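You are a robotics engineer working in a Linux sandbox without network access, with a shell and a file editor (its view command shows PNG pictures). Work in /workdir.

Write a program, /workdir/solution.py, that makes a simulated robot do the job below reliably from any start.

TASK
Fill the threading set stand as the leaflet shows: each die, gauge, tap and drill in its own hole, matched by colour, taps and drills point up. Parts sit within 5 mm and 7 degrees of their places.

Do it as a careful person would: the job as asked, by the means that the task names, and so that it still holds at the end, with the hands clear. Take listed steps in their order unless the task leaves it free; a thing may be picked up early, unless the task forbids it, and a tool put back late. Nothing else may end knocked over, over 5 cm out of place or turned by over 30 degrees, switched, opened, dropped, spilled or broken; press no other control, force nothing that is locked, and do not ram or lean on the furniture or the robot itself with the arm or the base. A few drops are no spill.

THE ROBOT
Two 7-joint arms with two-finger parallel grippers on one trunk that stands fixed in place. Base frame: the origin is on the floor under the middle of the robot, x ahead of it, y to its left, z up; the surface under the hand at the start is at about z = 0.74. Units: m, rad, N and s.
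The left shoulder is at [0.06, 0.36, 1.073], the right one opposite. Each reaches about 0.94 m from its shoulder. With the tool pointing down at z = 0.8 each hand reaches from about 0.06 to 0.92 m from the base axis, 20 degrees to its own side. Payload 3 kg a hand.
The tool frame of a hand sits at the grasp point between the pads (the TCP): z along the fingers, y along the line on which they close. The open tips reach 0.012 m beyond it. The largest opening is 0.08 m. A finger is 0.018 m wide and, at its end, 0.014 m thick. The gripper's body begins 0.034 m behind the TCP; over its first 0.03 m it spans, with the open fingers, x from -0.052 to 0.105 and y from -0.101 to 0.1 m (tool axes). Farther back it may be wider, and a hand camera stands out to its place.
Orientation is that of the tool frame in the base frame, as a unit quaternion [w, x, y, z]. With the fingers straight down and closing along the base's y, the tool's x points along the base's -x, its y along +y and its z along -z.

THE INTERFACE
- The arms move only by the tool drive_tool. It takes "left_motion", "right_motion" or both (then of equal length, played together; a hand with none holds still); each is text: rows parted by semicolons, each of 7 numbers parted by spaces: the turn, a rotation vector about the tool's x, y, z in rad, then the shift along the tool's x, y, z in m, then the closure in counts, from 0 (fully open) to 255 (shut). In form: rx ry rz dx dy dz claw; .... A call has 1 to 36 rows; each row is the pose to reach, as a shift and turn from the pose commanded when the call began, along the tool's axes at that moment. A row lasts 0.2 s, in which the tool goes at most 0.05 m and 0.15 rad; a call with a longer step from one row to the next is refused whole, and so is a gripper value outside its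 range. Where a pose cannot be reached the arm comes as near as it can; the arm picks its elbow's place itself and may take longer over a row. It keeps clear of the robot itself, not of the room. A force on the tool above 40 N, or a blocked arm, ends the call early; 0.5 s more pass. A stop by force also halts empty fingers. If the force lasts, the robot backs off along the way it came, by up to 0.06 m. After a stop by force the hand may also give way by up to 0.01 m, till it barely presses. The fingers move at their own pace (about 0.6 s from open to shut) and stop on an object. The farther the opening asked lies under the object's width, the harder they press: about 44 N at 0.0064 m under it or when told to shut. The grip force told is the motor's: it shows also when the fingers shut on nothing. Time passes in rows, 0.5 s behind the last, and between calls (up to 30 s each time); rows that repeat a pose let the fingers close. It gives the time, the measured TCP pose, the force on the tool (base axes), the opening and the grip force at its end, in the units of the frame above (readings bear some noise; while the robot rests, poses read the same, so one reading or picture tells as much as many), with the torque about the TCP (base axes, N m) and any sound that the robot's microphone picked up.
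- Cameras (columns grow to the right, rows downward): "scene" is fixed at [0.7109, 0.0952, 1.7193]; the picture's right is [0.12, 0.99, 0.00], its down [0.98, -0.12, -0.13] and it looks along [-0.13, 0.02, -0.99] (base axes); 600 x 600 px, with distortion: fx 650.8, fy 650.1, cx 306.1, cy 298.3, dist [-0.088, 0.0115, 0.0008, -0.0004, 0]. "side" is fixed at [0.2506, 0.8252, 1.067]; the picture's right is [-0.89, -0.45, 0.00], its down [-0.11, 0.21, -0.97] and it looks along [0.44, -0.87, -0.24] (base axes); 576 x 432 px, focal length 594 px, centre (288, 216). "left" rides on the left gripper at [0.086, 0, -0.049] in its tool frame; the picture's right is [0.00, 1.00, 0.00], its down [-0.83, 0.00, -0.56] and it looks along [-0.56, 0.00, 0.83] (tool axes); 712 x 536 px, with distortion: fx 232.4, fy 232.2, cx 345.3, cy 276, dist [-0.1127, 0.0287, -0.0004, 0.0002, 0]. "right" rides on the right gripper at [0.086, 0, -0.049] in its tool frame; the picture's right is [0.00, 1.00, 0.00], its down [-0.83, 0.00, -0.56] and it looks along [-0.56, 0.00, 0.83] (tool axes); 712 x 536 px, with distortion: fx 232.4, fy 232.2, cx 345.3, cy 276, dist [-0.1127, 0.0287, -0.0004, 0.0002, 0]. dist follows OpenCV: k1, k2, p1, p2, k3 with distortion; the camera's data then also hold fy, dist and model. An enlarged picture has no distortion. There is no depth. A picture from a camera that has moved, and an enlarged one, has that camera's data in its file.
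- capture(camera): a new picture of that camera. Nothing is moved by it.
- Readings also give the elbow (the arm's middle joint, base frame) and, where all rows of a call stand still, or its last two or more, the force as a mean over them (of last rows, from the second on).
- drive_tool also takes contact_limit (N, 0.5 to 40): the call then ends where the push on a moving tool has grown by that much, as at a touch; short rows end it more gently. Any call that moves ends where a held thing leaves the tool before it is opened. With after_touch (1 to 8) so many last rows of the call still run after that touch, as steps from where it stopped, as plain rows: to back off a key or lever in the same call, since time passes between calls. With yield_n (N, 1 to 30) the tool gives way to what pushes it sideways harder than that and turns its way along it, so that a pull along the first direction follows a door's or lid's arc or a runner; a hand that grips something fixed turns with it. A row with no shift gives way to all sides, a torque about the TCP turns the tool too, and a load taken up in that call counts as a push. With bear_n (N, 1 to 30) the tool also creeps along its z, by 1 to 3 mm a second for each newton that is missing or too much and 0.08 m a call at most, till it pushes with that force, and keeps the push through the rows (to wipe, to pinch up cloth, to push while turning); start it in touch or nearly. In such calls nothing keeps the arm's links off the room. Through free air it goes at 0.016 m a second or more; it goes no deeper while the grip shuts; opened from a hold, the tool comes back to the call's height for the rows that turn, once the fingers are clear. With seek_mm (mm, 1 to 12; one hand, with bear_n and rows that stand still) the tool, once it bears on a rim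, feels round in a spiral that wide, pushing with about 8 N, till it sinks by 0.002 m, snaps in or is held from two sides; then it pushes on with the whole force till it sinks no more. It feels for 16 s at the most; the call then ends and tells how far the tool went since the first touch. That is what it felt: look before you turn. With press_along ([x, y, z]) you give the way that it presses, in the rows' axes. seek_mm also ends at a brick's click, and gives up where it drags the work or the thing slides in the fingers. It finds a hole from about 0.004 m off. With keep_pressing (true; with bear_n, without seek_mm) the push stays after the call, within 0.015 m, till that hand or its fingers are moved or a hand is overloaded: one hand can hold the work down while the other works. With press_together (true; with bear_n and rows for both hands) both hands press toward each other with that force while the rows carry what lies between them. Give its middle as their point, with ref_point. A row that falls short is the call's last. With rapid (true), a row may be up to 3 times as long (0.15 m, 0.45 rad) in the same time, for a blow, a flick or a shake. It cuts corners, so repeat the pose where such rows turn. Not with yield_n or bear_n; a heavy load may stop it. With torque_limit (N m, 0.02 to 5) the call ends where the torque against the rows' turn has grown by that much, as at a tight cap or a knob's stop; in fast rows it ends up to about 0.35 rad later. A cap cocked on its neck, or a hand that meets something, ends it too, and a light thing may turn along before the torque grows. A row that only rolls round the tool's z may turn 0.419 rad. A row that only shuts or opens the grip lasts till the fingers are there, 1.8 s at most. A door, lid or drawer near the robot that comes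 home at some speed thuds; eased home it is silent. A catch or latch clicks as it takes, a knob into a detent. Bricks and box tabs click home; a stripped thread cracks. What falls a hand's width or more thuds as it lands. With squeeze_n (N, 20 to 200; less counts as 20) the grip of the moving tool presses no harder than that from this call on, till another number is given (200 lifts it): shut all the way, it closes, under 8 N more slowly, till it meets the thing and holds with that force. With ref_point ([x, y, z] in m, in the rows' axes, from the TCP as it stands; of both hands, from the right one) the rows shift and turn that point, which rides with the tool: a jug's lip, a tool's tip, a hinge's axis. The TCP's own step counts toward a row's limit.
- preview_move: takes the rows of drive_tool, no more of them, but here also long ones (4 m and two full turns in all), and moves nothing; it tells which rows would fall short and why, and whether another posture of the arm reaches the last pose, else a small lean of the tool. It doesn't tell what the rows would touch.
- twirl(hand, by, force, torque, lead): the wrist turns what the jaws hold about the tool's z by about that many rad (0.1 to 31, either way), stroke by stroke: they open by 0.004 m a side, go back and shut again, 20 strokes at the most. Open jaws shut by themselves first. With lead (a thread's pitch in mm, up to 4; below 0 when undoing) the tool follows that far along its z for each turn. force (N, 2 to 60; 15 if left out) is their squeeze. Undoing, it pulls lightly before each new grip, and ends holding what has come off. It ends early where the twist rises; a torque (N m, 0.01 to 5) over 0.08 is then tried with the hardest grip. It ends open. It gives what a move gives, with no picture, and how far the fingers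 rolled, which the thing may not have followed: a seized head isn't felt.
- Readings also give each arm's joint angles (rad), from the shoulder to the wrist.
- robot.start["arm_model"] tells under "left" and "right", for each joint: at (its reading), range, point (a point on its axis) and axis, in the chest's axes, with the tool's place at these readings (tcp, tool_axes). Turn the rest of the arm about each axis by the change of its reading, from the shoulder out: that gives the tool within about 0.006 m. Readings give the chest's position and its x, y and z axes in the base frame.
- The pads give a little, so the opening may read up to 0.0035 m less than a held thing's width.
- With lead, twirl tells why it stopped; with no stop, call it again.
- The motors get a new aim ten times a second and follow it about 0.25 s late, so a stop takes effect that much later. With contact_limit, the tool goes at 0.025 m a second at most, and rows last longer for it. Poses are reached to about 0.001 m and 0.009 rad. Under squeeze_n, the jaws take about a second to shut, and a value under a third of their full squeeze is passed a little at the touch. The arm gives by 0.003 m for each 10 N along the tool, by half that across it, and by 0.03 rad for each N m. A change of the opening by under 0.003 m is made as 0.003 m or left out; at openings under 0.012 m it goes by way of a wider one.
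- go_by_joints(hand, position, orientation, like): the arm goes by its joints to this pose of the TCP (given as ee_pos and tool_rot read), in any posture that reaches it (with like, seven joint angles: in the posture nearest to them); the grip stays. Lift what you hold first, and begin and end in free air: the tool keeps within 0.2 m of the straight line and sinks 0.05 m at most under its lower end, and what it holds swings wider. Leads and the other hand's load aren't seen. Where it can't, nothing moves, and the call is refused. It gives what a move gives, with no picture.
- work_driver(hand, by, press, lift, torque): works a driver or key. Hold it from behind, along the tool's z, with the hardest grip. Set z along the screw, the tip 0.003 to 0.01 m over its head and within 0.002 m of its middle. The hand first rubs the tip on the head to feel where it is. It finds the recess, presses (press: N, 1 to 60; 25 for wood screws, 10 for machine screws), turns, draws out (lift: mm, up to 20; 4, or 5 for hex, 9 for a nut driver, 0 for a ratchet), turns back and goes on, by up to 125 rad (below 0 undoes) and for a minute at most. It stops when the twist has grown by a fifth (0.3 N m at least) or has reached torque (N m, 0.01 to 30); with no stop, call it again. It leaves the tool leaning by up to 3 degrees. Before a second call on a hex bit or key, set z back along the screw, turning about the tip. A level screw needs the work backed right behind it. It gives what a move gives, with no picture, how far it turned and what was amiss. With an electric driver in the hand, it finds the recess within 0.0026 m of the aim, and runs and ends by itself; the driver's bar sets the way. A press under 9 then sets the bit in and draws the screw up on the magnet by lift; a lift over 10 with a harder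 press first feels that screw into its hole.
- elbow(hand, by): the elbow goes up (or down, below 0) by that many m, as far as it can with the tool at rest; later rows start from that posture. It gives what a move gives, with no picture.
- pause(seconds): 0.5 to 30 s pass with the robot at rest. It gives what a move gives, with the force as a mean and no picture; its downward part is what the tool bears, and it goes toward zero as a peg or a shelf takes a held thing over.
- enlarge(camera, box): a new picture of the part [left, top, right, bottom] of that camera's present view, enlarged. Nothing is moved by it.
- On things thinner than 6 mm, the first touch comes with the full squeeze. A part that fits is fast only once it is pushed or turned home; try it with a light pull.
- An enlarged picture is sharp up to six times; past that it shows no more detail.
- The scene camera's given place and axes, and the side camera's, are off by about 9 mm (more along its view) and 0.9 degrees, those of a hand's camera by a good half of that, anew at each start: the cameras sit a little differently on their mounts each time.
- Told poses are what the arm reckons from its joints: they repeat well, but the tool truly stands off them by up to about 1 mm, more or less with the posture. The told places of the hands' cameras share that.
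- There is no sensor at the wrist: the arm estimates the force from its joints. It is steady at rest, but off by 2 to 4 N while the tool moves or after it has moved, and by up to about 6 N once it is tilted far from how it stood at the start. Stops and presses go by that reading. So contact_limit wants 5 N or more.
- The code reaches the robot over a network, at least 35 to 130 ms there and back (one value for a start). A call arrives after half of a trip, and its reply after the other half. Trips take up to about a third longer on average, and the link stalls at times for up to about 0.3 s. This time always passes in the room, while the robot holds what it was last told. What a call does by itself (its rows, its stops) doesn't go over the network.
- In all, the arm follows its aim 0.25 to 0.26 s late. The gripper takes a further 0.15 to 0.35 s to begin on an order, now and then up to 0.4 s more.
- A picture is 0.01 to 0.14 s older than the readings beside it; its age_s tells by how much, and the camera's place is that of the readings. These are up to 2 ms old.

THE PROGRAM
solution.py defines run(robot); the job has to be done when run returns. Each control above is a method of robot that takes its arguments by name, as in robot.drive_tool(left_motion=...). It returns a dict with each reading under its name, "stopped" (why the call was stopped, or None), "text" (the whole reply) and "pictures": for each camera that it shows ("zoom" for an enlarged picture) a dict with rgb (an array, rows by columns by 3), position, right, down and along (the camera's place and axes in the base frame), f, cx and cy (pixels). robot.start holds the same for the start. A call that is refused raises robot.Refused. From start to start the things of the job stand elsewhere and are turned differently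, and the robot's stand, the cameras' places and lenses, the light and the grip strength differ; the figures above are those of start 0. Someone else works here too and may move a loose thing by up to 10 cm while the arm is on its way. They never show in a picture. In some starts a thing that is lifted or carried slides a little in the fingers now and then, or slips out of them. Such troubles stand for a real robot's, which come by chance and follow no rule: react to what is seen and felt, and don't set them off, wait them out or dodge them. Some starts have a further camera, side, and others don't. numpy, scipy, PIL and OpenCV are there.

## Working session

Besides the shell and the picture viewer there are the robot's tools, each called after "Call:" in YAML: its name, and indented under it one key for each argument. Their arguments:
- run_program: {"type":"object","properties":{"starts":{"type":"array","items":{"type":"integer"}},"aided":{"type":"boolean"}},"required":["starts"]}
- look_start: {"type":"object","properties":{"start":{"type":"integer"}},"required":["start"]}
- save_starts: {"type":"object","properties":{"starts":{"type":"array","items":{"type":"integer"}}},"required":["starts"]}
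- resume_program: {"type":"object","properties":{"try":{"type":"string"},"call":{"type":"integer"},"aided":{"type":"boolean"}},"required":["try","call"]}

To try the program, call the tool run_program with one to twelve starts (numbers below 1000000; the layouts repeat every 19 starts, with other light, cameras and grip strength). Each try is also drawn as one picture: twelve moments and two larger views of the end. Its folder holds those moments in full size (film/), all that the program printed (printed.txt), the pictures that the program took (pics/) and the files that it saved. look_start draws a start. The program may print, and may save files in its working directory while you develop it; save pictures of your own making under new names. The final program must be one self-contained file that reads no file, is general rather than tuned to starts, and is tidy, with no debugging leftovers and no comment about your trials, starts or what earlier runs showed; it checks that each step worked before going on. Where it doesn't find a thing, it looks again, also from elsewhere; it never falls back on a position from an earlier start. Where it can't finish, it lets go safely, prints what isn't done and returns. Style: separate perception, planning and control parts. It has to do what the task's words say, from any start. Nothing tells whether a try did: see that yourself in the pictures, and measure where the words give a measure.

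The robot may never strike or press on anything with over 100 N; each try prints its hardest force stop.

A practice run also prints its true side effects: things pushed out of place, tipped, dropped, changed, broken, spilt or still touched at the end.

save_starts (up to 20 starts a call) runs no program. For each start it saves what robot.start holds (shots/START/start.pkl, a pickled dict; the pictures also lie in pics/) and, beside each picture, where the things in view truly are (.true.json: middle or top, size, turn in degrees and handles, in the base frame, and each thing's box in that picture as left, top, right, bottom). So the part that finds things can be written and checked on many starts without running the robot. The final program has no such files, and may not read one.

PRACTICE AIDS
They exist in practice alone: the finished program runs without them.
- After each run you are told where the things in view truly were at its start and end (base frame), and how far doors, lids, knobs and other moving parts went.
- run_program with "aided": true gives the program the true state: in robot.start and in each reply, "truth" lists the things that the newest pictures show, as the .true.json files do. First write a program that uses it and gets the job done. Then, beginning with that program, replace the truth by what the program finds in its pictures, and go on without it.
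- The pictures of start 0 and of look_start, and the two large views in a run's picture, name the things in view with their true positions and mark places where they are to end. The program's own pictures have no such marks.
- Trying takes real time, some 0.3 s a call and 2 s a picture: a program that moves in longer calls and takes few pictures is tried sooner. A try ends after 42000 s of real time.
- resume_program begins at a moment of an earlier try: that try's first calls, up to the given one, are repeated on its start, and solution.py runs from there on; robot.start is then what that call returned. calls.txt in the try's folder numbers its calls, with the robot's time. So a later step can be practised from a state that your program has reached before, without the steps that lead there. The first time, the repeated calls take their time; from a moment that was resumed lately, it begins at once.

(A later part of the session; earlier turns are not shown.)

Call:
run_program:
  starts: [0,3,4,11,18,29,27,36]
  aided: true

```text
start 0: the program ran to its end; ended at 38 s after 40 calls; force stops 0; side effects: none; picture: runs/008_start0/film.png
truly, at the start (base frame, m): threading set stand middle [0.662, 0.131, 0.758], turned 163.0 degrees; yellow-banded round die middle [0.491, -0.094, 0.77], turned -89.0 degrees; thread plug gauge middle [0.667, 0.296, 0.779], turned -90.0 degrees; yellow-banded thread tap middle [0.666, -0.118, 0.78], turned -89.0 degrees; yellow-banded drill bit middle [0.783, 0.296, 0.798], turned -90.0 degrees; blue-banded round die middle [0.609, 0.322, 0.771], turned -90.0 degrees; thread plug gauge middle [0.608, -0.118, 0.781], turned -89.0 degrees; blue-banded thread tap middle [0.725, 0.348, 0.784], turned -90.0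 degrees; blue-banded drill bit middle [0.723, -0.065, 0.802], turned -89.0 degrees; red-banded round die middle [0.551, 0.322, 0.773], turned -90.0 degrees; thread plug gauge middle [0.607, -0.066, 0.783], turned -89.0 degrees; red-banded thread tap middle [0.725, 0.296, 0.788], turned -90.0 degrees; red-banded drill bit middle [0.724, -0.117, 0.81], turned -89.0 degrees; green-banded round die middle [0.549, -0.093, 0.775], turned -89.0 degrees; thread plug gauge middle [0.663, 0.395, 0.779], turned 135.0 degrees; green-banded thread tap middle [0.665, -0.066, 0.795], turned -89.0 degrees
truly, at the end (base frame, m): threading set stand middle [0.662, 0.131, 0.758], turned 163.0 degrees; yellow-banded round die middle [0.491, -0.094, 0.77], turned -89.0 degrees; thread plug gauge middle [0.667, 0.296, 0.779], turned -90.0 degrees; yellow-banded thread tap middle [0.666, -0.118, 0.78], turned -89.0 degrees; yellow-banded drill bit middle [0.783, 0.296, 0.798], turned -90.0 degrees; blue-banded round die middle [0.609, 0.322, 0.771], turned -90.0 degrees; thread plug gauge middle [0.608, -0.118, 0.781], turned -89.0 degrees; blue-banded thread tap middle [0.725, 0.348, 0.784], turned -90.0 degrees; blue-banded drill bit middle [0.723, -0.065, 0.802], turned -89.0 degrees; red-banded round die middle [0.551, 0.322, 0.773], turned -90.0 degrees; thread plug gauge middle [0.607, -0.066, 0.783], turned -89.0 degrees; red-banded thread tap middle [0.725, 0.296, 0.788], turned -90.0 degrees; red-banded drill bit middle [0.724, -0.117, 0.81], turned -89.0 degrees; green-banded round die middle [0.549, -0.093, 0.775], turned -89.0 degrees; thread plug gauge middle [0.663, 0.395, 0.779], turned 135.0 degrees; green-banded thread tap middle [0.665, -0.066, 0.795], turned -89.0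 degrees
move left 9 [0.3496 0.55   1.0799] [-0.4  0.  -0.1] [0. 0. 0.] None [0.2, -0.8, 2.4] 0.08 1.26 2.6
move right 12 [ 0.3497 -0.55    1.08  ] [-0.3  0.   0. ] [ 0.    -0.002 -0.006] None [0.0, -0.6, -0.9] 0.08 1.48 5.8
snap 0  scene 650.8
snap 1  scene 1682.5
snap 2  scene 1653.5
snap 3  scene 1675.1
move left 10 [0.6125 0.3513 0.9998] [ 0.5  0.3 -0.2] [0.0011 0.0017 0.001 ] None [0.2, -0.5, 1.1] 0.08 1.36 9.0
snap 4  left 232.4
snap 5  left 997.0
snap 6  left 478.0
move left 8 [0.5117 0.2709 0.9798] [-0.3 -0.1 -0.2] [ 0.001  -0.0047  0.0025] None [-0.1, 0.2, 1.9] 0.08 1.07 11.6
snap 7  left 232.4
snap 8  left 815.5
snap 9  left 526.3
move left 8 [0.6628 0.2315 0.9996] [ 0.8  0.5 -0.4] [ 0.0054  0.003  -0.0048] None [-0.3, -0.7, 0.6] 0.08 1.16 14.2
snap 10  left 232.4
snap 11  left 735.2
snap 12  left 537.0
move left 10 [0.5611 0.101  1.0003] [-0.9  0.   0.3] [0.0045 0.0002 0.0029] None [-0.7, -1.5, 0.9] 0.08 1.28 17.2
snap 13  left 232.4
snap 14  left 584.2
snap 15  left 822.2
move left 13 [0.3501 0.5503 1.083 ] [0.1 0.3 3. ] [-0.006  0.002  0.004] None [0.0, -0.5, 1.8] 0.08 1.69 21.0
move right 14 [ 0.6109 -0.0892  0.9988] [-1.1 -0.2 -1.2] [-0.0033 -0.0023  0.0018] None [-0.6, -0.7, -1.6] 0.08 1.71 24.7
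snap 16  right 232.4
snap 17  right 997.7
snap 18  right 477.6
move right 8 [ 0.5118 -0.0091  0.9797] [-0.2 -0.1 -0.3] [ 0.002  -0.0021 -0.007 ] None [0.2, 0.0, -1.6] 0.08 1.11 27.3
snap 19  right 232.4
snap 20  right 816.6
snap 21  right 526.3
move right 8 [0.6302 0.0095 0.9995] [-0.07 -0.89 -0.5 ] [0.0048 0.003  0.0054] None [-0.6, -2.0, -0.6] 0.08 1.08 29.9
snap 22  right 232.4
snap 23  right 743.7
snap 24  right 555.0
move right 10 [0.5623 0.1618 1.0008] [0.3 0.8 0.8] [-0.0026  0.0037 -0.0011] None [0.8, 0.1, -0.6] 0.08 1.23 32.9
snap 25  right 232.4
snap 26  right 588.2
snap 27  right 822.2
move right 19 [ 0.348  -0.5496  1.0795] [-2.   0.4 -0.5] [ 0.    -0.004  0.002] None [0.8, -0.9, -0.9] 0.08 2.17 37.8

start 3: the program ran to its end; ended at 43 s after 40 calls; force stops 0; side effects: none; picture: runs/008_start3/film.png
truly, at the start (base frame, m): threading set stand middle [0.779, 0.131, 0.758], turned 87.0 degrees; yellow-banded round die middle [0.554, -0.094, 0.77], turned -95.0 degrees; thread plug gauge middle [0.767, 0.296, 0.779], turned -90.0 degrees; yellow-banded thread tap middle [0.725, -0.135, 0.78], turned -95.0 degrees; yellow-banded drill bit middle [0.883, 0.296, 0.798], turned -90.0 degrees; blue-banded round die middle [0.709, 0.322, 0.771], turned -90.0 degrees; thread plug gauge middle [0.667, -0.13, 0.781], turned -95.0 degrees; blue-banded thread tap middle [0.825, 0.348, 0.784], turned -90.0 degrees; blue-banded drill bit middle [0.787, -0.088, 0.802], turned -95.0 degrees; red-banded round die middle [0.651, 0.322, 0.773], turned -90.0 degrees; thread plug gauge middle [0.672, -0.078, 0.783], turned -95.0 degrees; red-banded thread tap middle [0.825, 0.296, 0.788], turned -90.0 degrees; red-banded drill bit middle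 [0.783, -0.14, 0.81], turned -95.0 degrees; green-banded round die middle [0.612, -0.099, 0.775], turned -95.0 degrees; thread plug gauge middle [0.777, 0.426, 0.75], turned 8.0 degrees; green-banded thread tap middle [0.729, -0.083, 0.795], turned -95.0 degrees
truly, at the end (base frame, m): threading set stand middle [0.779, 0.131, 0.758], turned 87.0 degrees; yellow-banded round die middle [0.554, -0.094, 0.77], turned -95.0 degrees; thread plug gauge middle [0.767, 0.296, 0.779], turned -90.0 degrees; yellow-banded thread tap middle [0.725, -0.135, 0.78], turned -95.0 degrees; yellow-banded drill bit middle [0.883, 0.296, 0.798], turned -90.0 degrees; blue-banded round die middle [0.709, 0.322, 0.771], turned -90.0 degrees; thread plug gauge middle [0.667, -0.13, 0.781], turned -95.0 degrees; blue-banded thread tap middle [0.825, 0.348, 0.784], turned -90.0 degrees; blue-banded drill bit middle [0.787, -0.088, 0.802], turned -95.0 degrees; red-banded round die middle [0.651, 0.322, 0.773], turned -90.0 degrees; thread plug gauge middle [0.672, -0.078, 0.783], turned -95.0 degrees; red-banded thread tap middle [0.825, 0.296, 0.788], turned -90.0 degrees; red-banded drill bit middle [0.783, -0.14, 0.81], turned -95.0 degrees; green-banded round die middle [0.612, -0.099, 0.775], turned -95.0 degrees; thread plug gauge middle [0.777, 0.426, 0.75], turned 8.0 degrees; green-banded thread tap middle [0.729, -0.083, 0.795], turned -95.0 degrees
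move left 10 [0.3502 0.5502 1.0798] [ 0.2  0.2 -0.2] [ 0.    -0.002  0.   ] None [-1.1, 0.3, 0.9] 0.0799 1.33 2.8
move right 12 [ 0.3494 -0.5502  1.0803] [-0.6 -0.2  0.3] [-0.002  0.    -0.002] None [-0.4, 0.0, 0.3] 0.0799 1.46 6.0
snap 0  scene 735.3
snap 1  scene 1891.5
snap 2  scene 1791.5
snap 3  scene 1980.7
move left 11 [0.7291 0.3522 0.9995] [ 0.1  1.2 -0.5] [ 0.0017 -0.0011 -0.0018] None [-1.6, 0.9, -0.6] 0.0799 1.8 10.1
snap 4  left 232.4
snap 5  left 996.5
snap 6  left 478.2
move left 8 [0.6292 0.2702 0.9804] [ 0.2 -0.8  0.4] [-0.0023  0.002   0.0007] None [-0.2, -0.7, 0.2] 0.0799 1.41 13.6
snap 7  left 232.4
snap 8  left 815.5
snap 9  left 526.7
move left 8 [0.7282 0.2402 0.9993] [-1.11  0.29 -0.7 ] [ 0.0019 -0.0028  0.0005] None [-0.1, 2.2, 0.9] 0.0799 1.21 16.4
snap 10  left 232.4
snap 11  left 753.2
snap 12  left 558.6
move left 10 [0.6797 0.1003 1.0012] [ 0.7 -0.7  1.2] [ 0.      0.     -0.0006] None [-0.6, -0.1, -0.7] 0.0799 1.29 19.4
snap 13  left 232.4
snap 14  left 586.8
snap 15  left 827.0
move left 15 [0.351  0.5515 1.0797] [ 1.   1.5 -0.3] [-0.004 -0.002  0.006] None [0.1, 0.8, 0.5] 0.0799 1.9 23.7
move right 16 [ 0.7305 -0.0901  0.9995] [ 1.5 -1.1 -0.5] [ 0.0006 -0.0044  0.0046] None [-1.4, 1.3, 0.2] 0.0799 2.17 28.4
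snap 16  right 232.4
snap 17  right 997.7
snap 18  right 477.8
move right 8 [ 0.6284 -0.0102  0.9811] [-0.6 -1.2  1.1] [ 0.0034  0.0062 -0.0029] None [-0.8, -0.3, 0.9] 0.0799 1.09 31.1
snap 19  right 232.4
snap 20  right 826.2
snap 21  right 534.8
move right 8 [ 0.6574 -0.0344  0.999 ] [ 0.02  0.74 -1.  ] [-0.0019 -0.0008 -0.0005] None [-1.3, -0.3, 0.5] 0.0799 1.47 34.5
snap 22  right 232.4
snap 23  right 777.7
snap 24  right 595.2
move right 10 [0.6561 0.1424 1.0001] [-0.66  0.12  0.1 ] [-0.0037 -0.0026 -0.0011] None [-1.6, -0.3, 0.3] 0.0799 1.36 37.8
snap 25  right 232.4
snap 26  right 575.9
snap 27  right 820.6
move right 20 [ 0.35   -0.5498  1.0802] [0.  0.2 0.2] [0.    0.002 0.002] None [-0.7, 0.8, -0.2] 0.0799 2.21 42.9

start 4: the program ran to its end; ended at 42 s after 40 calls; force stops 0; side effects: none; picture: runs/008_start4/film.png
truly, at the start (base frame, m): threading set stand middle [0.587, -0.005, 0.758], turned -175.0 degrees; yellow-banded round die middle [0.487, -0.198, 0.77], turned -90.0 degrees; thread plug gauge middle [0.567, 0.163, 0.779], turned -82.0 degrees; yellow-banded thread tap middle [0.661, -0.224, 0.78], turned -90.0 degrees; yellow-banded drill bit middle [0.682, 0.18, 0.798], turned -82.0 degrees; blue-banded round die middle [0.506, 0.18, 0.771], turned -82.0 degrees; thread plug gauge middle [0.603, -0.224, 0.781], turned -90.0 degrees; blue-banded thread tap middle [0.617, 0.223, 0.784], turned -82.0 degrees; blue-banded drill bit middle [0.719, -0.173, 0.802], turned -90.0 degrees; red-banded round die middle [0.449, 0.172, 0.773], turned -82.0 degrees; thread plug gauge middle [0.603, -0.172, 0.783], turned -90.0 degrees; red-banded thread tap middle [0.624, 0.172, 0.788], turned -82.0 degrees; red-banded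 drill bit middle [0.719, -0.225, 0.81], turned -90.0 degrees; green-banded round die middle [0.545, -0.198, 0.775], turned -90.0 degrees; thread plug gauge middle [0.743, 0.196, 0.779], turned 135.0 degrees; green-banded thread tap middle [0.661, -0.172, 0.795], turned -90.0 degrees
truly, at the end (base frame, m): threading set stand middle [0.587, -0.005, 0.758], turned -175.0 degrees; yellow-banded round die middle [0.487, -0.198, 0.77], turned -90.0 degrees; thread plug gauge middle [0.567, 0.163, 0.779], turned -82.0 degrees; yellow-banded thread tap middle [0.661, -0.224, 0.78], turned -90.0 degrees; yellow-banded drill bit middle [0.682, 0.18, 0.798], turned -82.0 degrees; blue-banded round die middle [0.506, 0.18, 0.771], turned -82.0 degrees; thread plug gauge middle [0.603, -0.224, 0.781], turned -90.0 degrees; blue-banded thread tap middle [0.617, 0.223, 0.784], turned -82.0 degrees; blue-banded drill bit middle [0.719, -0.173, 0.802], turned -90.0 degrees; red-banded round die middle [0.449, 0.172, 0.773], turned -82.0 degrees; thread plug gauge middle [0.603, -0.172, 0.783], turned -90.0 degrees; red-banded thread tap middle [0.624, 0.172, 0.788], turned -82.0 degrees; red-banded drill bit middle [0.719, -0.225, 0.81], turned -90.0 degrees; green-banded round die middle [0.545, -0.198, 0.775], turned -90.0 degrees; thread plug gauge middle [0.743, 0.196, 0.779], turned 135.0 degrees; green-banded thread tap middle [0.661, -0.172, 0.795], turned -90.0 degrees
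move left 13 [0.3508 0.5501 1.0798] [ 0.8  0.1 -0.2] [ 0.002  0.    -0.002] None [-0.3, 0.6, 0.6] 0.0802 1.6 3.4
move right 8 [ 0.3499 -0.5499  1.0802] [-0.1  0.1  0.2] [ 0.    -0.002  0.   ] None [0.8, -0.3, -0.5] 0.0802 1.2 5.9
snap 0  scene 583.8
snap 1  scene 1890.2
snap 2  scene 1966.6
snap 3  scene 1776.9
move left 11 [0.5363 0.2138 0.9999] [-0.7 -1.2 -0.1] [ 0.0016 -0.0011  0.0026] None [-0.7, 1.9, 0.0] 0.0802 1.52 9.7
snap 4  left 232.4
snap 5  left 990.7
snap 6  left 475.7
move left 8 [0.437  0.1353 0.9807] [0.  0.3 0.7] [-0.0026  0.      0.0008] None [-1.7, -0.2, 0.0] 0.0802 1.17 12.6
snap 7  left 232.4
snap 8  left 814.7
snap 9  left 529.3
move left 8 [0.5867 0.0953 0.9998] [-0.3  0.3 -0.2] [ 0.0005  0.0011 -0.0019] None [0.0, 0.6, -0.1] 0.0802 1.11 15.7
snap 10  left 232.4
snap 11  left 734.4
snap 12  left 534.6
move left 10 [ 0.4863 -0.0352  1.    ] [-0.7 -0.2  0. ] [ 0.0054 -0.0016  0.0011] None [-0.8, 1.1, 1.1] 0.0802 1.28 19.1
snap 13  left 232.4
snap 14  left 584.2
snap 15  left 822.2
move left 16 [0.3513 0.55   1.0804] [1.3 0.  0.4] [0.    0.008 0.002] None [-1.2, 0.3, -0.5] 0.0802 1.84 23.6
move right 10 [ 0.5363 -0.226   1.0001] [-0.7 -1.   0.1] [ 0.0023 -0.0033  0.0018] None [-0.2, -0.2, 0.1] 0.0802 1.56 27.2
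snap 16  right 232.4
snap 17  right 1004.1
snap 18  right 481.9
move right 8 [ 0.4368 -0.1452  0.9799] [-0.2 -0.2 -0.1] [-0.0048  0.0029 -0.006 ] None [-1.3, 0.6, -0.5] 0.0802 1.41 30.9
snap 19  right 232.4
snap 20  right 822.2
snap 21  right 528.9
move right 8 [ 0.5876 -0.1054  1.0004] [ 0.6 -0.4  0.4] [-0.     -0.0008  0.0082] None [0.8, 2.2, -0.6] 0.0802 1.12 33.8
snap 22  right 232.4
snap 23  right 735.7
snap 24  right 539.7
move right 10 [0.4862 0.0251 0.9996] [-0.8  0.1 -0.4] [-0.001  -0.0018 -0.0011] None [1.3, -0.2, 0.5] 0.0802 1.44 37.2
snap 25  right 232.4
snap 26  right 587.9
snap 27  right 826.6
move right 15 [ 0.3508 -0.5497  1.0806] [0.8 0.3 0.6] [0. 0. 0.] None [0.7, 1.1, 0.7] 0.0802 1.77 41.5

start 11: the program ran to its end; ended at 38 s after 40 calls; force stops 0; side effects: none; picture: runs/008_start11/film.png
truly, at the start (base frame, m): threading set stand middle [0.761, -0.037, 0.758], turned -82.0 degrees; yellow-banded round die middle [0.623, -0.253, 0.77], turned -101.0 degrees; thread plug gauge middle [0.759, 0.137, 0.779], turned -91.0 degrees; yellow-banded thread tap middle [0.788, -0.313, 0.78], turned -101.0 degrees; yellow-banded drill bit middle [0.875, 0.134, 0.798], turned -91.0 degrees; blue-banded round die middle [0.701, 0.164, 0.771], turned -91.0 degrees; thread plug gauge middle [0.731, -0.302, 0.781], turned -101.0 degrees; blue-banded thread tap middle [0.818, 0.187, 0.784], turned -91.0 degrees; blue-banded drill bit middle [0.855, -0.274, 0.802], turned -101.0 degrees; red-banded round die middle [0.643, 0.165, 0.773], turned -91.0 degrees; thread plug gauge middle [0.741, -0.251, 0.783], turned -101.0 degrees; red-banded thread tap middle [0.817, 0.135, 0.788], turned -91.0 degrees; red-banded drill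 bit middle [0.845, -0.325, 0.81], turned -101.0 degrees; green-banded round die middle [0.679, -0.265, 0.775], turned -101.0 degrees; thread plug gauge middle [0.744, 0.25, 0.779], turned -123.0 degrees; green-banded thread tap middle [0.798, -0.262, 0.795], turned -101.0 degrees
truly, at the end (base frame, m): threading set stand middle [0.761, -0.037, 0.758], turned -82.0 degrees; yellow-banded round die middle [0.623, -0.253, 0.77], turned -101.0 degrees; thread plug gauge middle [0.759, 0.137, 0.779], turned -91.0 degrees; yellow-banded thread tap middle [0.788, -0.313, 0.78], turned -101.0 degrees; yellow-banded drill bit middle [0.875, 0.134, 0.798], turned -91.0 degrees; blue-banded round die middle [0.701, 0.164, 0.771], turned -91.0 degrees; thread plug gauge middle [0.731, -0.302, 0.781], turned -101.0 degrees; blue-banded thread tap middle [0.818, 0.187, 0.784], turned -91.0 degrees; blue-banded drill bit middle [0.855, -0.274, 0.802], turned -101.0 degrees; red-banded round die middle [0.643, 0.165, 0.773], turned -91.0 degrees; thread plug gauge middle [0.741, -0.251, 0.783], turned -101.0 degrees; red-banded thread tap middle [0.817, 0.135, 0.788], turned -91.0 degrees; red-banded drill bit middle [0.845, -0.325, 0.81], turned -101.0 degrees; green-banded round die middle [0.679, -0.265, 0.775], turned -101.0 degrees; thread plug gauge middle [0.744, 0.25, 0.779], turned -123.0 degrees; green-banded thread tap middle [0.798, -0.262, 0.795], turned -101.0 degrees
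move left 2 [0.3505 0.5499 1.0797] [ 0.5 -0.1 -0.3] [ 0.     0.    -0.002] None [0.4, -1.7, 0.2] 0.0801 0.61 1.2
move right 7 [ 0.3493 -0.5507  1.0801] [-0.7 -0.7  0.1] [-0.002  0.     0.   ] None [0.1, 0.9, 0.0] 0.0801 1.01 3.4
snap 0  scene 711.4
snap 1  scene 2178.4
snap 2  scene 2083.6
snap 3  scene 2183.1
move left 14 [0.7104 0.1817 1.0015] [-0.6 -1.3  1.5] [0.    0.    0.001] None [2.1, 0.2, -0.9] 0.0801 1.72 7.8
snap 4  left 232.4
snap 5  left 997.7
snap 6  left 475.9
move left 8 [0.6107 0.1034 0.9798] [-0.3  0.4 -0.2] [-0.0009 -0.0044  0.0028] None [0.1, 0.4, 0.0] 0.0801 1.12 10.6
snap 7  left 232.4
snap 8  left 815.5
snap 9  left 529.3
move left 8 [0.6857 0.0949 1.0002] [-0.42  0.18  0.2 ] [ 0.0039 -0.0008  0.001 ] None [0.2, 1.1, 1.2] 0.0801 1.14 13.4
snap 10  left 232.4
snap 11  left 766.6
snap 12  left 572.2
move left 10 [ 0.6612 -0.0674  0.9997] [ 0.2 -0.4 -0.3] [-0.0037  0.0026  0.0011] None [1.8, -0.8, -0.2] 0.0801 1.29 16.6
snap 13  left 232.4
snap 14  left 583.9
snap 15  left 822.2
move left 18 [0.3494 0.5499 1.0809] [-0.6 -0.1  0.9] [-0.002  0.     0.004] None [0.5, 1.1, 0.8] 0.0801 2.01 21.5
move right 12 [ 0.7108 -0.2571  0.9999] [-0.2 -0.1 -0.1] [0.0016 0.0011 0.0046] None [-1.8, 0.9, -0.2] 0.0801 1.46 24.9
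snap 16  right 232.4
snap 17  right 996.5
snap 18  right 480.0
move right 8 [ 0.6113 -0.1774  0.9806] [ 0.3 -0.4  0.6] [-0.0064 -0.0013 -0.0077] None [0.5, 0.4, 0.3] 0.0801 1.08 27.7
snap 19  right 232.4
snap 20  right 822.2
snap 21  right 526.3
move right 8 [ 0.7075 -0.155   0.9995] [-0.5  -1.14 -0.5 ] [-0.0015  0.0055  0.0058] None [-1.2, 1.5, 0.4] 0.0801 1.13 30.6
snap 22  right 232.4
snap 23  right 755.9
snap 24  right 562.1
move right 10 [ 0.6609 -0.0061  0.9996] [-0.1  0.9 -0.4] [-0.0072 -0.0006  0.0006] None [0.5, -1.5, 1.3] 0.0801 1.3 33.8
snap 25  right 232.4
snap 26  right 588.2
snap 27  right 821.8
move right 16 [ 0.3508 -0.5502  1.0827] [ 0.8 -0.2  2.7] [ 0.008 -0.002 -0.002] None [-0.8, 0.3, 0.5] 0.0801 1.86 38.4

start 18: the program ran to its end; ended at 42 s after 40 calls; force stops 0; side effects: none; picture: runs/008_start18/film.png
truly, at the start (base frame, m): threading set stand middle [0.789, 0.063, 0.758], turned -102.0 degrees; yellow-banded round die middle [0.612, -0.148, 0.77], turned -93.0 degrees; thread plug gauge middle [0.762, 0.239, 0.779], turned -90.0 degrees; yellow-banded thread tap middle [0.785, -0.183, 0.78], turned -93.0 degrees; yellow-banded drill bit middle [0.878, 0.238, 0.798], turned -90.0 degrees; blue-banded round die middle [0.704, 0.265, 0.771], turned -90.0 degrees; thread plug gauge middle [0.727, -0.18, 0.781], turned -93.0 degrees; blue-banded thread tap middle [0.82, 0.291, 0.784], turned -90.0 degrees; blue-banded drill bit middle [0.845, -0.134, 0.802], turned -93.0 degrees; red-banded round die middle [0.646, 0.266, 0.773], turned -90.0 degrees; thread plug gauge middle [0.73, -0.128, 0.783], turned -93.0 degrees; red-banded thread tap middle [0.82, 0.239, 0.788], turned -90.0 degrees; red-banded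 drill bit middle [0.843, -0.186, 0.81], turned -93.0 degrees; green-banded round die middle [0.67, -0.151, 0.775], turned -93.0 degrees; thread plug gauge middle [0.777, 0.351, 0.779], turned -14.0 degrees; green-banded thread tap middle [0.788, -0.131, 0.795], turned -93.0 degrees
truly, at the end (base frame, m): threading set stand middle [0.789, 0.063, 0.758], turned -102.0 degrees; yellow-banded round die middle [0.612, -0.148, 0.77], turned -93.0 degrees; thread plug gauge middle [0.762, 0.239, 0.779], turned -90.0 degrees; yellow-banded thread tap middle [0.785, -0.183, 0.78], turned -93.0 degrees; yellow-banded drill bit middle [0.878, 0.238, 0.798], turned -90.0 degrees; blue-banded round die middle [0.704, 0.265, 0.771], turned -90.0 degrees; thread plug gauge middle [0.727, -0.18, 0.781], turned -93.0 degrees; blue-banded thread tap middle [0.82, 0.291, 0.784], turned -90.0 degrees; blue-banded drill bit middle [0.845, -0.134, 0.802], turned -93.0 degrees; red-banded round die middle [0.646, 0.266, 0.773], turned -90.0 degrees; thread plug gauge middle [0.73, -0.128, 0.783], turned -93.0 degrees; red-banded thread tap middle [0.82, 0.239, 0.788], turned -90.0 degrees; red-banded drill bit middle [0.843, -0.186, 0.81], turned -93.0 degrees; green-banded round die middle [0.67, -0.151, 0.775], turned -93.0 degrees; thread plug gauge middle [0.777, 0.351, 0.779], turned -14.0 degrees; green-banded thread tap middle [0.788, -0.131, 0.795], turned -93.0 degrees
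move left 12 [0.3501 0.5505 1.08  ] [0.1 0.5 0. ] [ 0.     0.    -0.002] None [-0.4, -0.9, -0.1] 0.08 1.56 3.3
move right 10 [ 0.3496 -0.5498  1.0801] [-0.4  0.2  0.1] [ 0.     0.    -0.002] None [-0.2, 0.5, -0.9] 0.08 1.28 6.2
snap 0  scene 514.4
snap 1  scene 1424.7
snap 2  scene 1502.3
snap 3  scene 1329.3
move left 12 [0.7383 0.2828 0.9997] [-0.7 -0.2 -0.3] [-0.0011 -0.0017 -0.0018] None [-1.6, 0.0, -0.2] 0.08 1.58 10.0
snap 4  left 232.4
snap 5  left 990.7
snap 6  left 475.9
move left 8 [0.6389 0.2035 0.9809] [-0.1  0.5  0.9] [0.0042 0.0009 0.0041] None [-0.7, -0.2, 0.0] 0.08 1.14 12.8
snap 7  left 232.4
snap 8  left 821.0
snap 9  left 526.7
move left 8 [0.7158 0.1827 1.0002] [-0.65  0.1   0.2 ] [-0.0014  0.0011 -0.0024] None [-0.3, -1.1, 1.6] 0.08 1.34 15.9
snap 10  left 232.4
snap 11  left 764.0
snap 12  left 567.5
move left 10 [0.6903 0.033  0.9994] [ 1.3  0.  -0.6] [-0.0008 -0.0027 -0.0016] None [-0.6, -0.7, 0.7] 0.08 1.27 19.1
snap 13  left 232.4
snap 14  left 577.9
snap 15  left 818.2
move left 16 [0.3495 0.5503 1.0793] [-0.5  0.3 -0.7] [ 0.    -0.002 -0.002] None [-0.3, -0.6, -0.6] 0.08 1.88 23.7
move right 14 [ 0.7399 -0.158   1.0006] [ 0.9 -1.   0.6] [-0.0028  0.0005  0.0018] None [-0.4, -0.4, 0.5] 0.08 1.65 27.4
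snap 16  right 232.4
snap 17  right 1003.0
snap 18  right 482.1
move right 8 [ 0.639  -0.0777  0.9792] [ 0.  -0.7 -0.8] [-0.001  -0.0028 -0.0005] None [-0.4, -0.5, -0.2] 0.08 1.11 30.2
snap 19  right 232.4
snap 20  right 816.6
snap 21  right 528.9
move right 8 [ 0.681  -0.0844  1.0001] [-0.71  0.14  0.1 ] [0.0034 0.0011 0.0029] None [0.7, -0.7, -0.4] 0.08 1.12 33.0
snap 22  right 232.4
snap 23  right 776.8
snap 24  right 591.1
move right 10 [0.6891 0.0934 1.0004] [0.1 0.4 0.4] [-0.001  -0.0018  0.0016] None [0.0, 0.1, 0.0] 0.08 1.29 36.3
snap 25  right 232.4
snap 26  right 584.7
snap 27  right 827.0
move right 19 [ 0.3512 -0.5512  1.0783] [ 1.2 -1.2 -1.7] [-0.004 -0.002 -0.002] None [0.4, 1.0, -0.4] 0.08 2.15 41.5

start 29: the program ran to its end; ended at 42 s after 40 calls; force stops 0; side effects: none; picture: runs/008_start29/film.png
truly, at the start (base frame, m): threading set stand middle [0.736, 0.089, 0.758], turned -9.0 degrees; yellow-banded round die middle [0.559, -0.138, 0.77], turned -104.0 degrees; thread plug gauge middle [0.767, 0.246, 0.779], turned -90.0 degrees; yellow-banded thread tap middle [0.721, -0.207, 0.78], turned -104.0 degrees; yellow-banded drill bit middle [0.883, 0.246, 0.798], turned -90.0 degrees; blue-banded round die middle [0.709, 0.272, 0.771], turned -90.0 degrees; thread plug gauge middle [0.665, -0.192, 0.781], turned -104.0 degrees; blue-banded thread tap middle [0.825, 0.298, 0.784], turned -90.0 degrees; blue-banded drill bit middle [0.791, -0.171, 0.802], turned -104.0 degrees; red-banded round die middle [0.651, 0.272, 0.773], turned -90.0 degrees; thread plug gauge middle [0.678, -0.142, 0.783], turned -104.0 degrees; red-banded thread tap middle [0.825, 0.246, 0.788], turned -90.0 degrees; red-banded drill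 bit middle [0.778, -0.221, 0.81], turned -104.0 degrees; green-banded round die middle [0.616, -0.153, 0.775], turned -104.0 degrees; thread plug gauge middle [0.764, 0.349, 0.779], turned 76.0 degrees; green-banded thread tap middle [0.734, -0.156, 0.795], turned -104.0 degrees
truly, at the end (base frame, m): threading set stand middle [0.736, 0.089, 0.758], turned -9.0 degrees; yellow-banded round die middle [0.559, -0.138, 0.77], turned -104.0 degrees; thread plug gauge middle [0.767, 0.246, 0.779], turned -90.0 degrees; yellow-banded thread tap middle [0.721, -0.207, 0.78], turned -104.0 degrees; yellow-banded drill bit middle [0.883, 0.246, 0.798], turned -90.0 degrees; blue-banded round die middle [0.709, 0.272, 0.771], turned -90.0 degrees; thread plug gauge middle [0.665, -0.192, 0.781], turned -104.0 degrees; blue-banded thread tap middle [0.825, 0.298, 0.784], turned -90.0 degrees; blue-banded drill bit middle [0.791, -0.171, 0.802], turned -104.0 degrees; red-banded round die middle [0.651, 0.272, 0.773], turned -90.0 degrees; thread plug gauge middle [0.678, -0.142, 0.783], turned -104.0 degrees; red-banded thread tap middle [0.825, 0.246, 0.788], turned -90.0 degrees; red-banded drill bit middle [0.778, -0.221, 0.81], turned -104.0 degrees; green-banded round die middle [0.616, -0.153, 0.775], turned -104.0 degrees; thread plug gauge middle [0.764, 0.349, 0.779], turned 76.0 degrees; green-banded thread tap middle [0.734, -0.156, 0.795], turned -104.0 degrees
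move left 12 [0.3493 0.5501 1.08  ] [-0.7  0.1  0. ] [ 0.     0.    -0.004] None [-0.2, 0.0, 0.2] 0.0799 1.56 3.4
move right 9 [ 0.3496 -0.5503  1.0801] [-0.4 -0.3  0.1] [-0.002  0.     0.   ] None [-1.0, -0.9, -1.3] 0.0799 1.23 6.0
snap 0  scene 732.6
snap 1  scene 1865.2
snap 2  scene 1890.1
snap 3  scene 1804.7
move left 11 [0.6845 0.3077 1.    ] [-1.5 -1.3  0. ] [ 0.0044 -0.0006  0.0054] None [1.2, -0.3, 1.7] 0.0799 1.54 9.9
snap 4  left 232.4
snap 5  left 990.7
snap 6  left 478.0
move left 8 [0.5865 0.2287 0.9801] [ 0.5 -0.3  0.1] [ 0.003  -0.005   0.0022] None [0.9, 0.0, 1.2] 0.0799 1.14 12.8
snap 7  left 232.4
snap 8  left 815.9
snap 9  left 523.7
move left 8 [0.7192 0.1943 0.9994] [-0.04  1.06 -0.6 ] [-0.0024 -0.0008 -0.0068] None [0.5, -1.1, -0.9] 0.0799 1.29 16.0
snap 10  left 232.4
snap 11  left 739.8
snap 12  left 542.9
move left 10 [0.6368 0.0584 1.0009] [ 0.8 -0.6  0.9] [ 0.0026  0.0037 -0.0016] None [0.5, -1.1, 0.7] 0.0799 1.26 19.3
snap 13  left 232.4
snap 14  left 583.9
snap 15  left 817.8
move left 15 [0.3503 0.5507 1.0814] [0.3 0.7 1.4] [-0.004  0.004 -0.002] None [-0.6, -1.9, -0.6] 0.0799 1.8 23.6
move right 14 [ 0.6855 -0.1307  0.9999] [-0.5  0.3 -0.1] [0.0017 0.0011 0.0018] None [-0.7, -0.8, -1.0] 0.0799 1.7 27.5
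snap 16  right 232.4
snap 17  right 997.0
snap 18  right 479.7
move right 8 [ 0.5858 -0.0518  0.9809] [-0.2 -0.8  0.9] [-0.0013 -0.0006 -0.0002] None [1.6, -1.6, -0.5] 0.0799 1.1 30.4
snap 19  right 232.4
snap 20  right 826.2
snap 21  right 534.2
move right 8 [ 0.6646 -0.0477  0.9986] [ 0.37  0.35 -1.4 ] [0.0039 0.003  0.001 ] None [-1.2, -0.7, -1.0] 0.0799 1.18 33.3
snap 22  right 232.4
snap 23  right 766.6
snap 24  right 570.7
move right 10 [0.636  0.1193 1.0011] [0.  0.3 1.1] [-0.0016  0.0054  0.0016] None [-0.2, -0.6, -0.5] 0.0799 1.34 36.7
snap 25  right 232.4
snap 26  right 588.4
snap 27  right 821.8
move right 19 [ 0.3507 -0.5507  1.0798] [ 0.7 -0.7 -0.2] [-0.002 -0.004  0.   ] None [0.4, -1.0, -1.7] 0.0799 2.11 41.9

start 27: the program ran to its end; ended at 39 s after 40 calls; force stops 0; side effects: none; picture: runs/008_start27/film.png
truly, at the start (base frame, m): threading set stand middle [0.545, 0.155, 0.758], turned -5.0 degrees; yellow-banded round die middle [0.551, -0.036, 0.77], turned -89.0 degrees; thread plug gauge middle [0.667, 0.296, 0.779], turned -90.0 degrees; yellow-banded thread tap middle [0.725, -0.058, 0.78], turned -89.0 degrees; yellow-banded drill bit middle [0.783, 0.296, 0.798], turned -90.0 degrees; blue-banded round die middle [0.609, 0.322, 0.771], turned -90.0 degrees; thread plug gauge middle [0.667, -0.059, 0.781], turned -89.0 degrees; blue-banded thread tap middle [0.725, 0.348, 0.784], turned -90.0 degrees; blue-banded drill bit middle [0.782, -0.004, 0.802], turned -89.0 degrees; red-banded round die middle [0.551, 0.322, 0.773], turned -90.0 degrees; thread plug gauge middle [0.666, -0.007, 0.783], turned -89.0 degrees; red-banded thread tap middle [0.725, 0.296, 0.788], turned -90.0 degrees; red-banded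 drill bit middle [0.783, -0.056, 0.81], turned -89.0 degrees; green-banded round die middle [0.609, -0.034, 0.775], turned -89.0 degrees; thread plug gauge middle [0.676, 0.385, 0.779], turned -19.0 degrees; green-banded thread tap middle [0.724, -0.006, 0.795], turned -89.0 degrees
truly, at the end (base frame, m): threading set stand middle [0.545, 0.155, 0.758], turned -5.0 degrees; yellow-banded round die middle [0.551, -0.036, 0.77], turned -89.0 degrees; thread plug gauge middle [0.667, 0.296, 0.779], turned -90.0 degrees; yellow-banded thread tap middle [0.725, -0.058, 0.78], turned -89.0 degrees; yellow-banded drill bit middle [0.783, 0.296, 0.798], turned -90.0 degrees; blue-banded round die middle [0.609, 0.322, 0.771], turned -90.0 degrees; thread plug gauge middle [0.667, -0.059, 0.781], turned -89.0 degrees; blue-banded thread tap middle [0.725, 0.348, 0.784], turned -90.0 degrees; blue-banded drill bit middle [0.782, -0.004, 0.802], turned -89.0 degrees; red-banded round die middle [0.551, 0.322, 0.773], turned -90.0 degrees; thread plug gauge middle [0.666, -0.007, 0.783], turned -89.0 degrees; red-banded thread tap middle [0.725, 0.296, 0.788], turned -90.0 degrees; red-banded drill bit middle [0.783, -0.056, 0.81], turned -89.0 degrees; green-banded round die middle [0.609, -0.034, 0.775], turned -89.0 degrees; thread plug gauge middle [0.676, 0.385, 0.779], turned -19.0 degrees; green-banded thread tap middle [0.724, -0.006, 0.795], turned -89.0 degrees
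move left 8 [0.3493 0.55   1.0799] [-0.7  0.  -0.1] [0. 0. 0.] None [0.5, 0.1, 0.3] 0.0799 1.23 2.5
move right 13 [ 0.3497 -0.5507  1.0802] [-0.3 -0.7  0.2] [-0.002  0.     0.   ] None [-0.3, -0.2, 0.3] 0.0799 1.59 5.9
snap 0  scene 470.2
snap 1  scene 1700.2
snap 2  scene 1638.4
snap 3  scene 1711.1
move left 10 [0.4953 0.3755 1.0002] [0.3 0.5 0.2] [ 0.0005 -0.0028 -0.0035] None [0.4, 0.9, 0.0] 0.0799 1.32 9.1
snap 4  left 232.4
snap 5  left 997.0
snap 6  left 475.9
move left 8 [0.395  0.2954 0.9796] [ 0.   0.4 -0.4] [-0.0023  0.0039 -0.0013] None [0.5, 0.6, 0.6] 0.0799 1.09 11.8
snap 7  left 232.4
snap 8  left 815.1
snap 9  left 529.5
move left 8 [0.5451 0.2548 1.    ] [ 0.1 -0.2  0. ] [ 0.     -0.0008  0.    ] None [-0.3, -1.4, 1.8] 0.0799 1.1 14.4
snap 10  left 232.4
snap 11  left 734.8
snap 12  left 537.0
move left 10 [0.4443 0.1254 1.    ] [-0.7  0.4  0. ] [0.0035 0.0019 0.0011] None [-0.4, -0.3, 0.1] 0.0799 1.38 17.4
snap 13  left 232.4
snap 14  left 584.2
snap 15  left 817.4
move left 12 [0.3508 0.549  1.082 ] [ 0.8 -1.   2. ] [-0.002  0.004  0.   ] None [0.8, -1.3, 1.1] 0.0799 1.5 21.0
move right 13 [ 0.4953 -0.065   0.9999] [ 0.3  0.  -0.1] [0.0022 0.0039 0.0018] None [-0.3, 0.8, -1.7] 0.0799 1.58 24.5
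snap 16  right 232.4
snap 17  right 996.5
snap 18  right 480.1
move right 8 [0.3946 0.0153 0.9808] [-0.4  0.3  0.8] [-0.0013  0.0014  0.0018] None [2.1, -0.1, -0.7] 0.0799 1.12 27.2
snap 19  right 232.4
snap 20  right 826.2
snap 21  right 534.2
move right 8 [0.5449 0.0549 0.9997] [-0.1 -0.1 -0.3] [-0.0024  0.0011 -0.0068] None [0.4, 0.0, 1.5] 0.0799 1.18 29.8
snap 22  right 232.4
snap 23  right 740.3
snap 24  right 536.8
move right 10 [0.4449 0.1854 0.9992] [-0.1  0.4 -0.8] [-0.001  -0.0018  0.0016] None [-0.7, 0.1, 0.4] 0.0799 1.6 33.6
snap 25  right 232.4
snap 26  right 584.7
snap 27  right 827.0
move right 19 [ 0.3507 -0.5507  1.0817] [ 0.7 -0.7  1.7] [ 0.     0.    -0.002] None [1.0, 0.6, -0.2] 0.0799 2.35 39.2

start 36: the program ran to its end; ended at 37 s after 40 calls; force stops 0; side effects: none; picture: runs/008_start36/film.png
truly, at the start (base frame, m): threading set stand middle [0.643, 0.107, 0.758], turned 174.0 degrees; yellow-banded round die middle [0.593, -0.135, 0.77], turned -92.0 degrees; thread plug gauge middle [0.701, 0.297, 0.779], turned -83.0 degrees; yellow-banded thread tap middle [0.766, -0.166, 0.78], turned -92.0 degrees; yellow-banded drill bit middle [0.816, 0.31, 0.798], turned -83.0 degrees; blue-banded round die middle [0.64, 0.316, 0.771], turned -83.0 degrees; thread plug gauge middle [0.708, -0.164, 0.781], turned -92.0 degrees; blue-banded thread tap middle [0.753, 0.355, 0.784], turned -83.0 degrees; blue-banded drill bit middle [0.825, -0.115, 0.802], turned -92.0 degrees; red-banded round die middle [0.583, 0.309, 0.773], turned -83.0 degrees; thread plug gauge middle [0.709, -0.112, 0.783], turned -92.0 degrees; red-banded thread tap middle [0.759, 0.304, 0.788], turned -83.0 degrees; red-banded drill bit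 middle [0.824, -0.167, 0.81], turned -92.0 degrees; green-banded round die middle [0.651, -0.136, 0.775], turned -92.0 degrees; thread plug gauge middle [0.695, 0.349, 0.785], turned -83.0 degrees; green-banded thread tap middle [0.767, -0.114, 0.795], turned -92.0 degrees
truly, at the end (base frame, m): threading set stand middle [0.643, 0.107, 0.758], turned 174.0 degrees; yellow-banded round die middle [0.593, -0.135, 0.77], turned -92.0 degrees; thread plug gauge middle [0.701, 0.297, 0.779], turned -83.0 degrees; yellow-banded thread tap middle [0.766, -0.166, 0.78], turned -92.0 degrees; yellow-banded drill bit middle [0.816, 0.31, 0.798], turned -83.0 degrees; blue-banded round die middle [0.64, 0.316, 0.771], turned -83.0 degrees; thread plug gauge middle [0.708, -0.164, 0.781], turned -92.0 degrees; blue-banded thread tap middle [0.753, 0.355, 0.784], turned -83.0 degrees; blue-banded drill bit middle [0.825, -0.115, 0.802], turned -92.0 degrees; red-banded round die middle [0.583, 0.309, 0.773], turned -83.0 degrees; thread plug gauge middle [0.709, -0.112, 0.783], turned -92.0 degrees; red-banded thread tap middle [0.759, 0.304, 0.788], turned -83.0 degrees; red-banded drill bit middle [0.824, -0.167, 0.81], turned -92.0 degrees; green-banded round die middle [0.651, -0.136, 0.775], turned -92.0 degrees; thread plug gauge middle [0.695, 0.349, 0.785], turned -83.0 degrees; green-banded thread tap middle [0.767, -0.114, 0.795], turned -92.0 degrees
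move left 11 [0.3494 0.5499 1.0798] [-0.6 -0.1 -0.2] [ 0.    -0.002  0.   ] None [0.5, 0.5, -2.0] 0.0801 1.34 3.0
move right 10 [ 0.3499 -0.5503  1.0801] [-0.1 -0.3  0.1] [-0.002  0.     0.   ] None [1.0, -0.9, 0.8] 0.0801 1.26 5.7
snap 0  scene 534.9
snap 1  scene 1924.0
snap 2  scene 2007.3
snap 3  scene 1834.5
move left 10 [0.5936 0.3277 0.9998] [ 0.6  0.7 -0.2] [-0.0016  0.0011 -0.0046] None [1.7, 0.1, -1.0] 0.0801 1.36 8.7
snap 4  left 232.4
snap 5  left 996.5
snap 6  left 478.4
move left 8 [0.4924 0.2473 0.9808] [-0.6  0.3  0.8] [0.0022 0.0034 0.002 ] None [0.2, 1.9, -0.6] 0.0801 1.14 11.3
snap 7  left 232.4
snap 8  left 825.4
snap 9  left 529.5
move left 8 [0.6429 0.2074 0.9997] [-0.1  0.4 -0.3] [ 0.0044 -0.0028 -0.0009] None [0.9, -0.3, -2.1] 0.0801 1.12 13.8
snap 10  left 232.4
snap 11  left 734.8
snap 12  left 537.0
move left 10 [0.543  0.077  1.0007] [0.  0.  0.7] [ 0.0019 -0.0035  0.0029] None [0.2, -0.9, -0.7] 0.0801 1.37 17.0
snap 13  left 232.4
snap 14  left 584.2
snap 15  left 818.2
move left 13 [0.3495 0.5497 1.0799] [-0.5 -0.3 -0.1] [0.    0.008 0.002] None [0.7, 2.0, -1.1] 0.0801 1.64 20.6
move right 13 [ 0.5935 -0.1137  0.9993] [ 0.5 -0.7 -0.7] [-0.0023  0.0033  0.0018] None [-0.7, -0.4, 0.1] 0.0801 1.57 24.0
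snap 16  right 232.4
snap 17  right 996.5
snap 18  right 480.0
move right 8 [ 0.4922 -0.0325  0.98  ] [-0.8  0.5  0. ] [-0.001  -0.0047 -0.0025] None [1.4, 0.0, 0.9] 0.0801 1.1 26.6
snap 19  right 232.4
snap 20  right 817.4
snap 21  right 531.3
move right 8 [0.6359 0.0014 0.9998] [ 0.43 -0.86 -0.2 ] [-0.0014  0.003  -0.0024] None [-0.1, -1.1, 0.9] 0.0801 1.09 29.3
snap 22  right 232.4
snap 23  right 742.8
snap 24  right 543.1
move right 10 [0.5436 0.138  1.    ] [0.6 1.  0. ] [ 0.0018 -0.001   0.0033] None [0.1, -0.2, 1.5] 0.0801 1.24 32.3
snap 25  right 232.4
snap 26  right 587.6
snap 27  right 822.6
move right 18 [ 0.3494 -0.5505  1.0792] [-0.6 -0.5 -0.8] [-0.002 -0.004  0.002] None [-1.1, 0.3, 0.6] 0.0801 1.93 36.9
```

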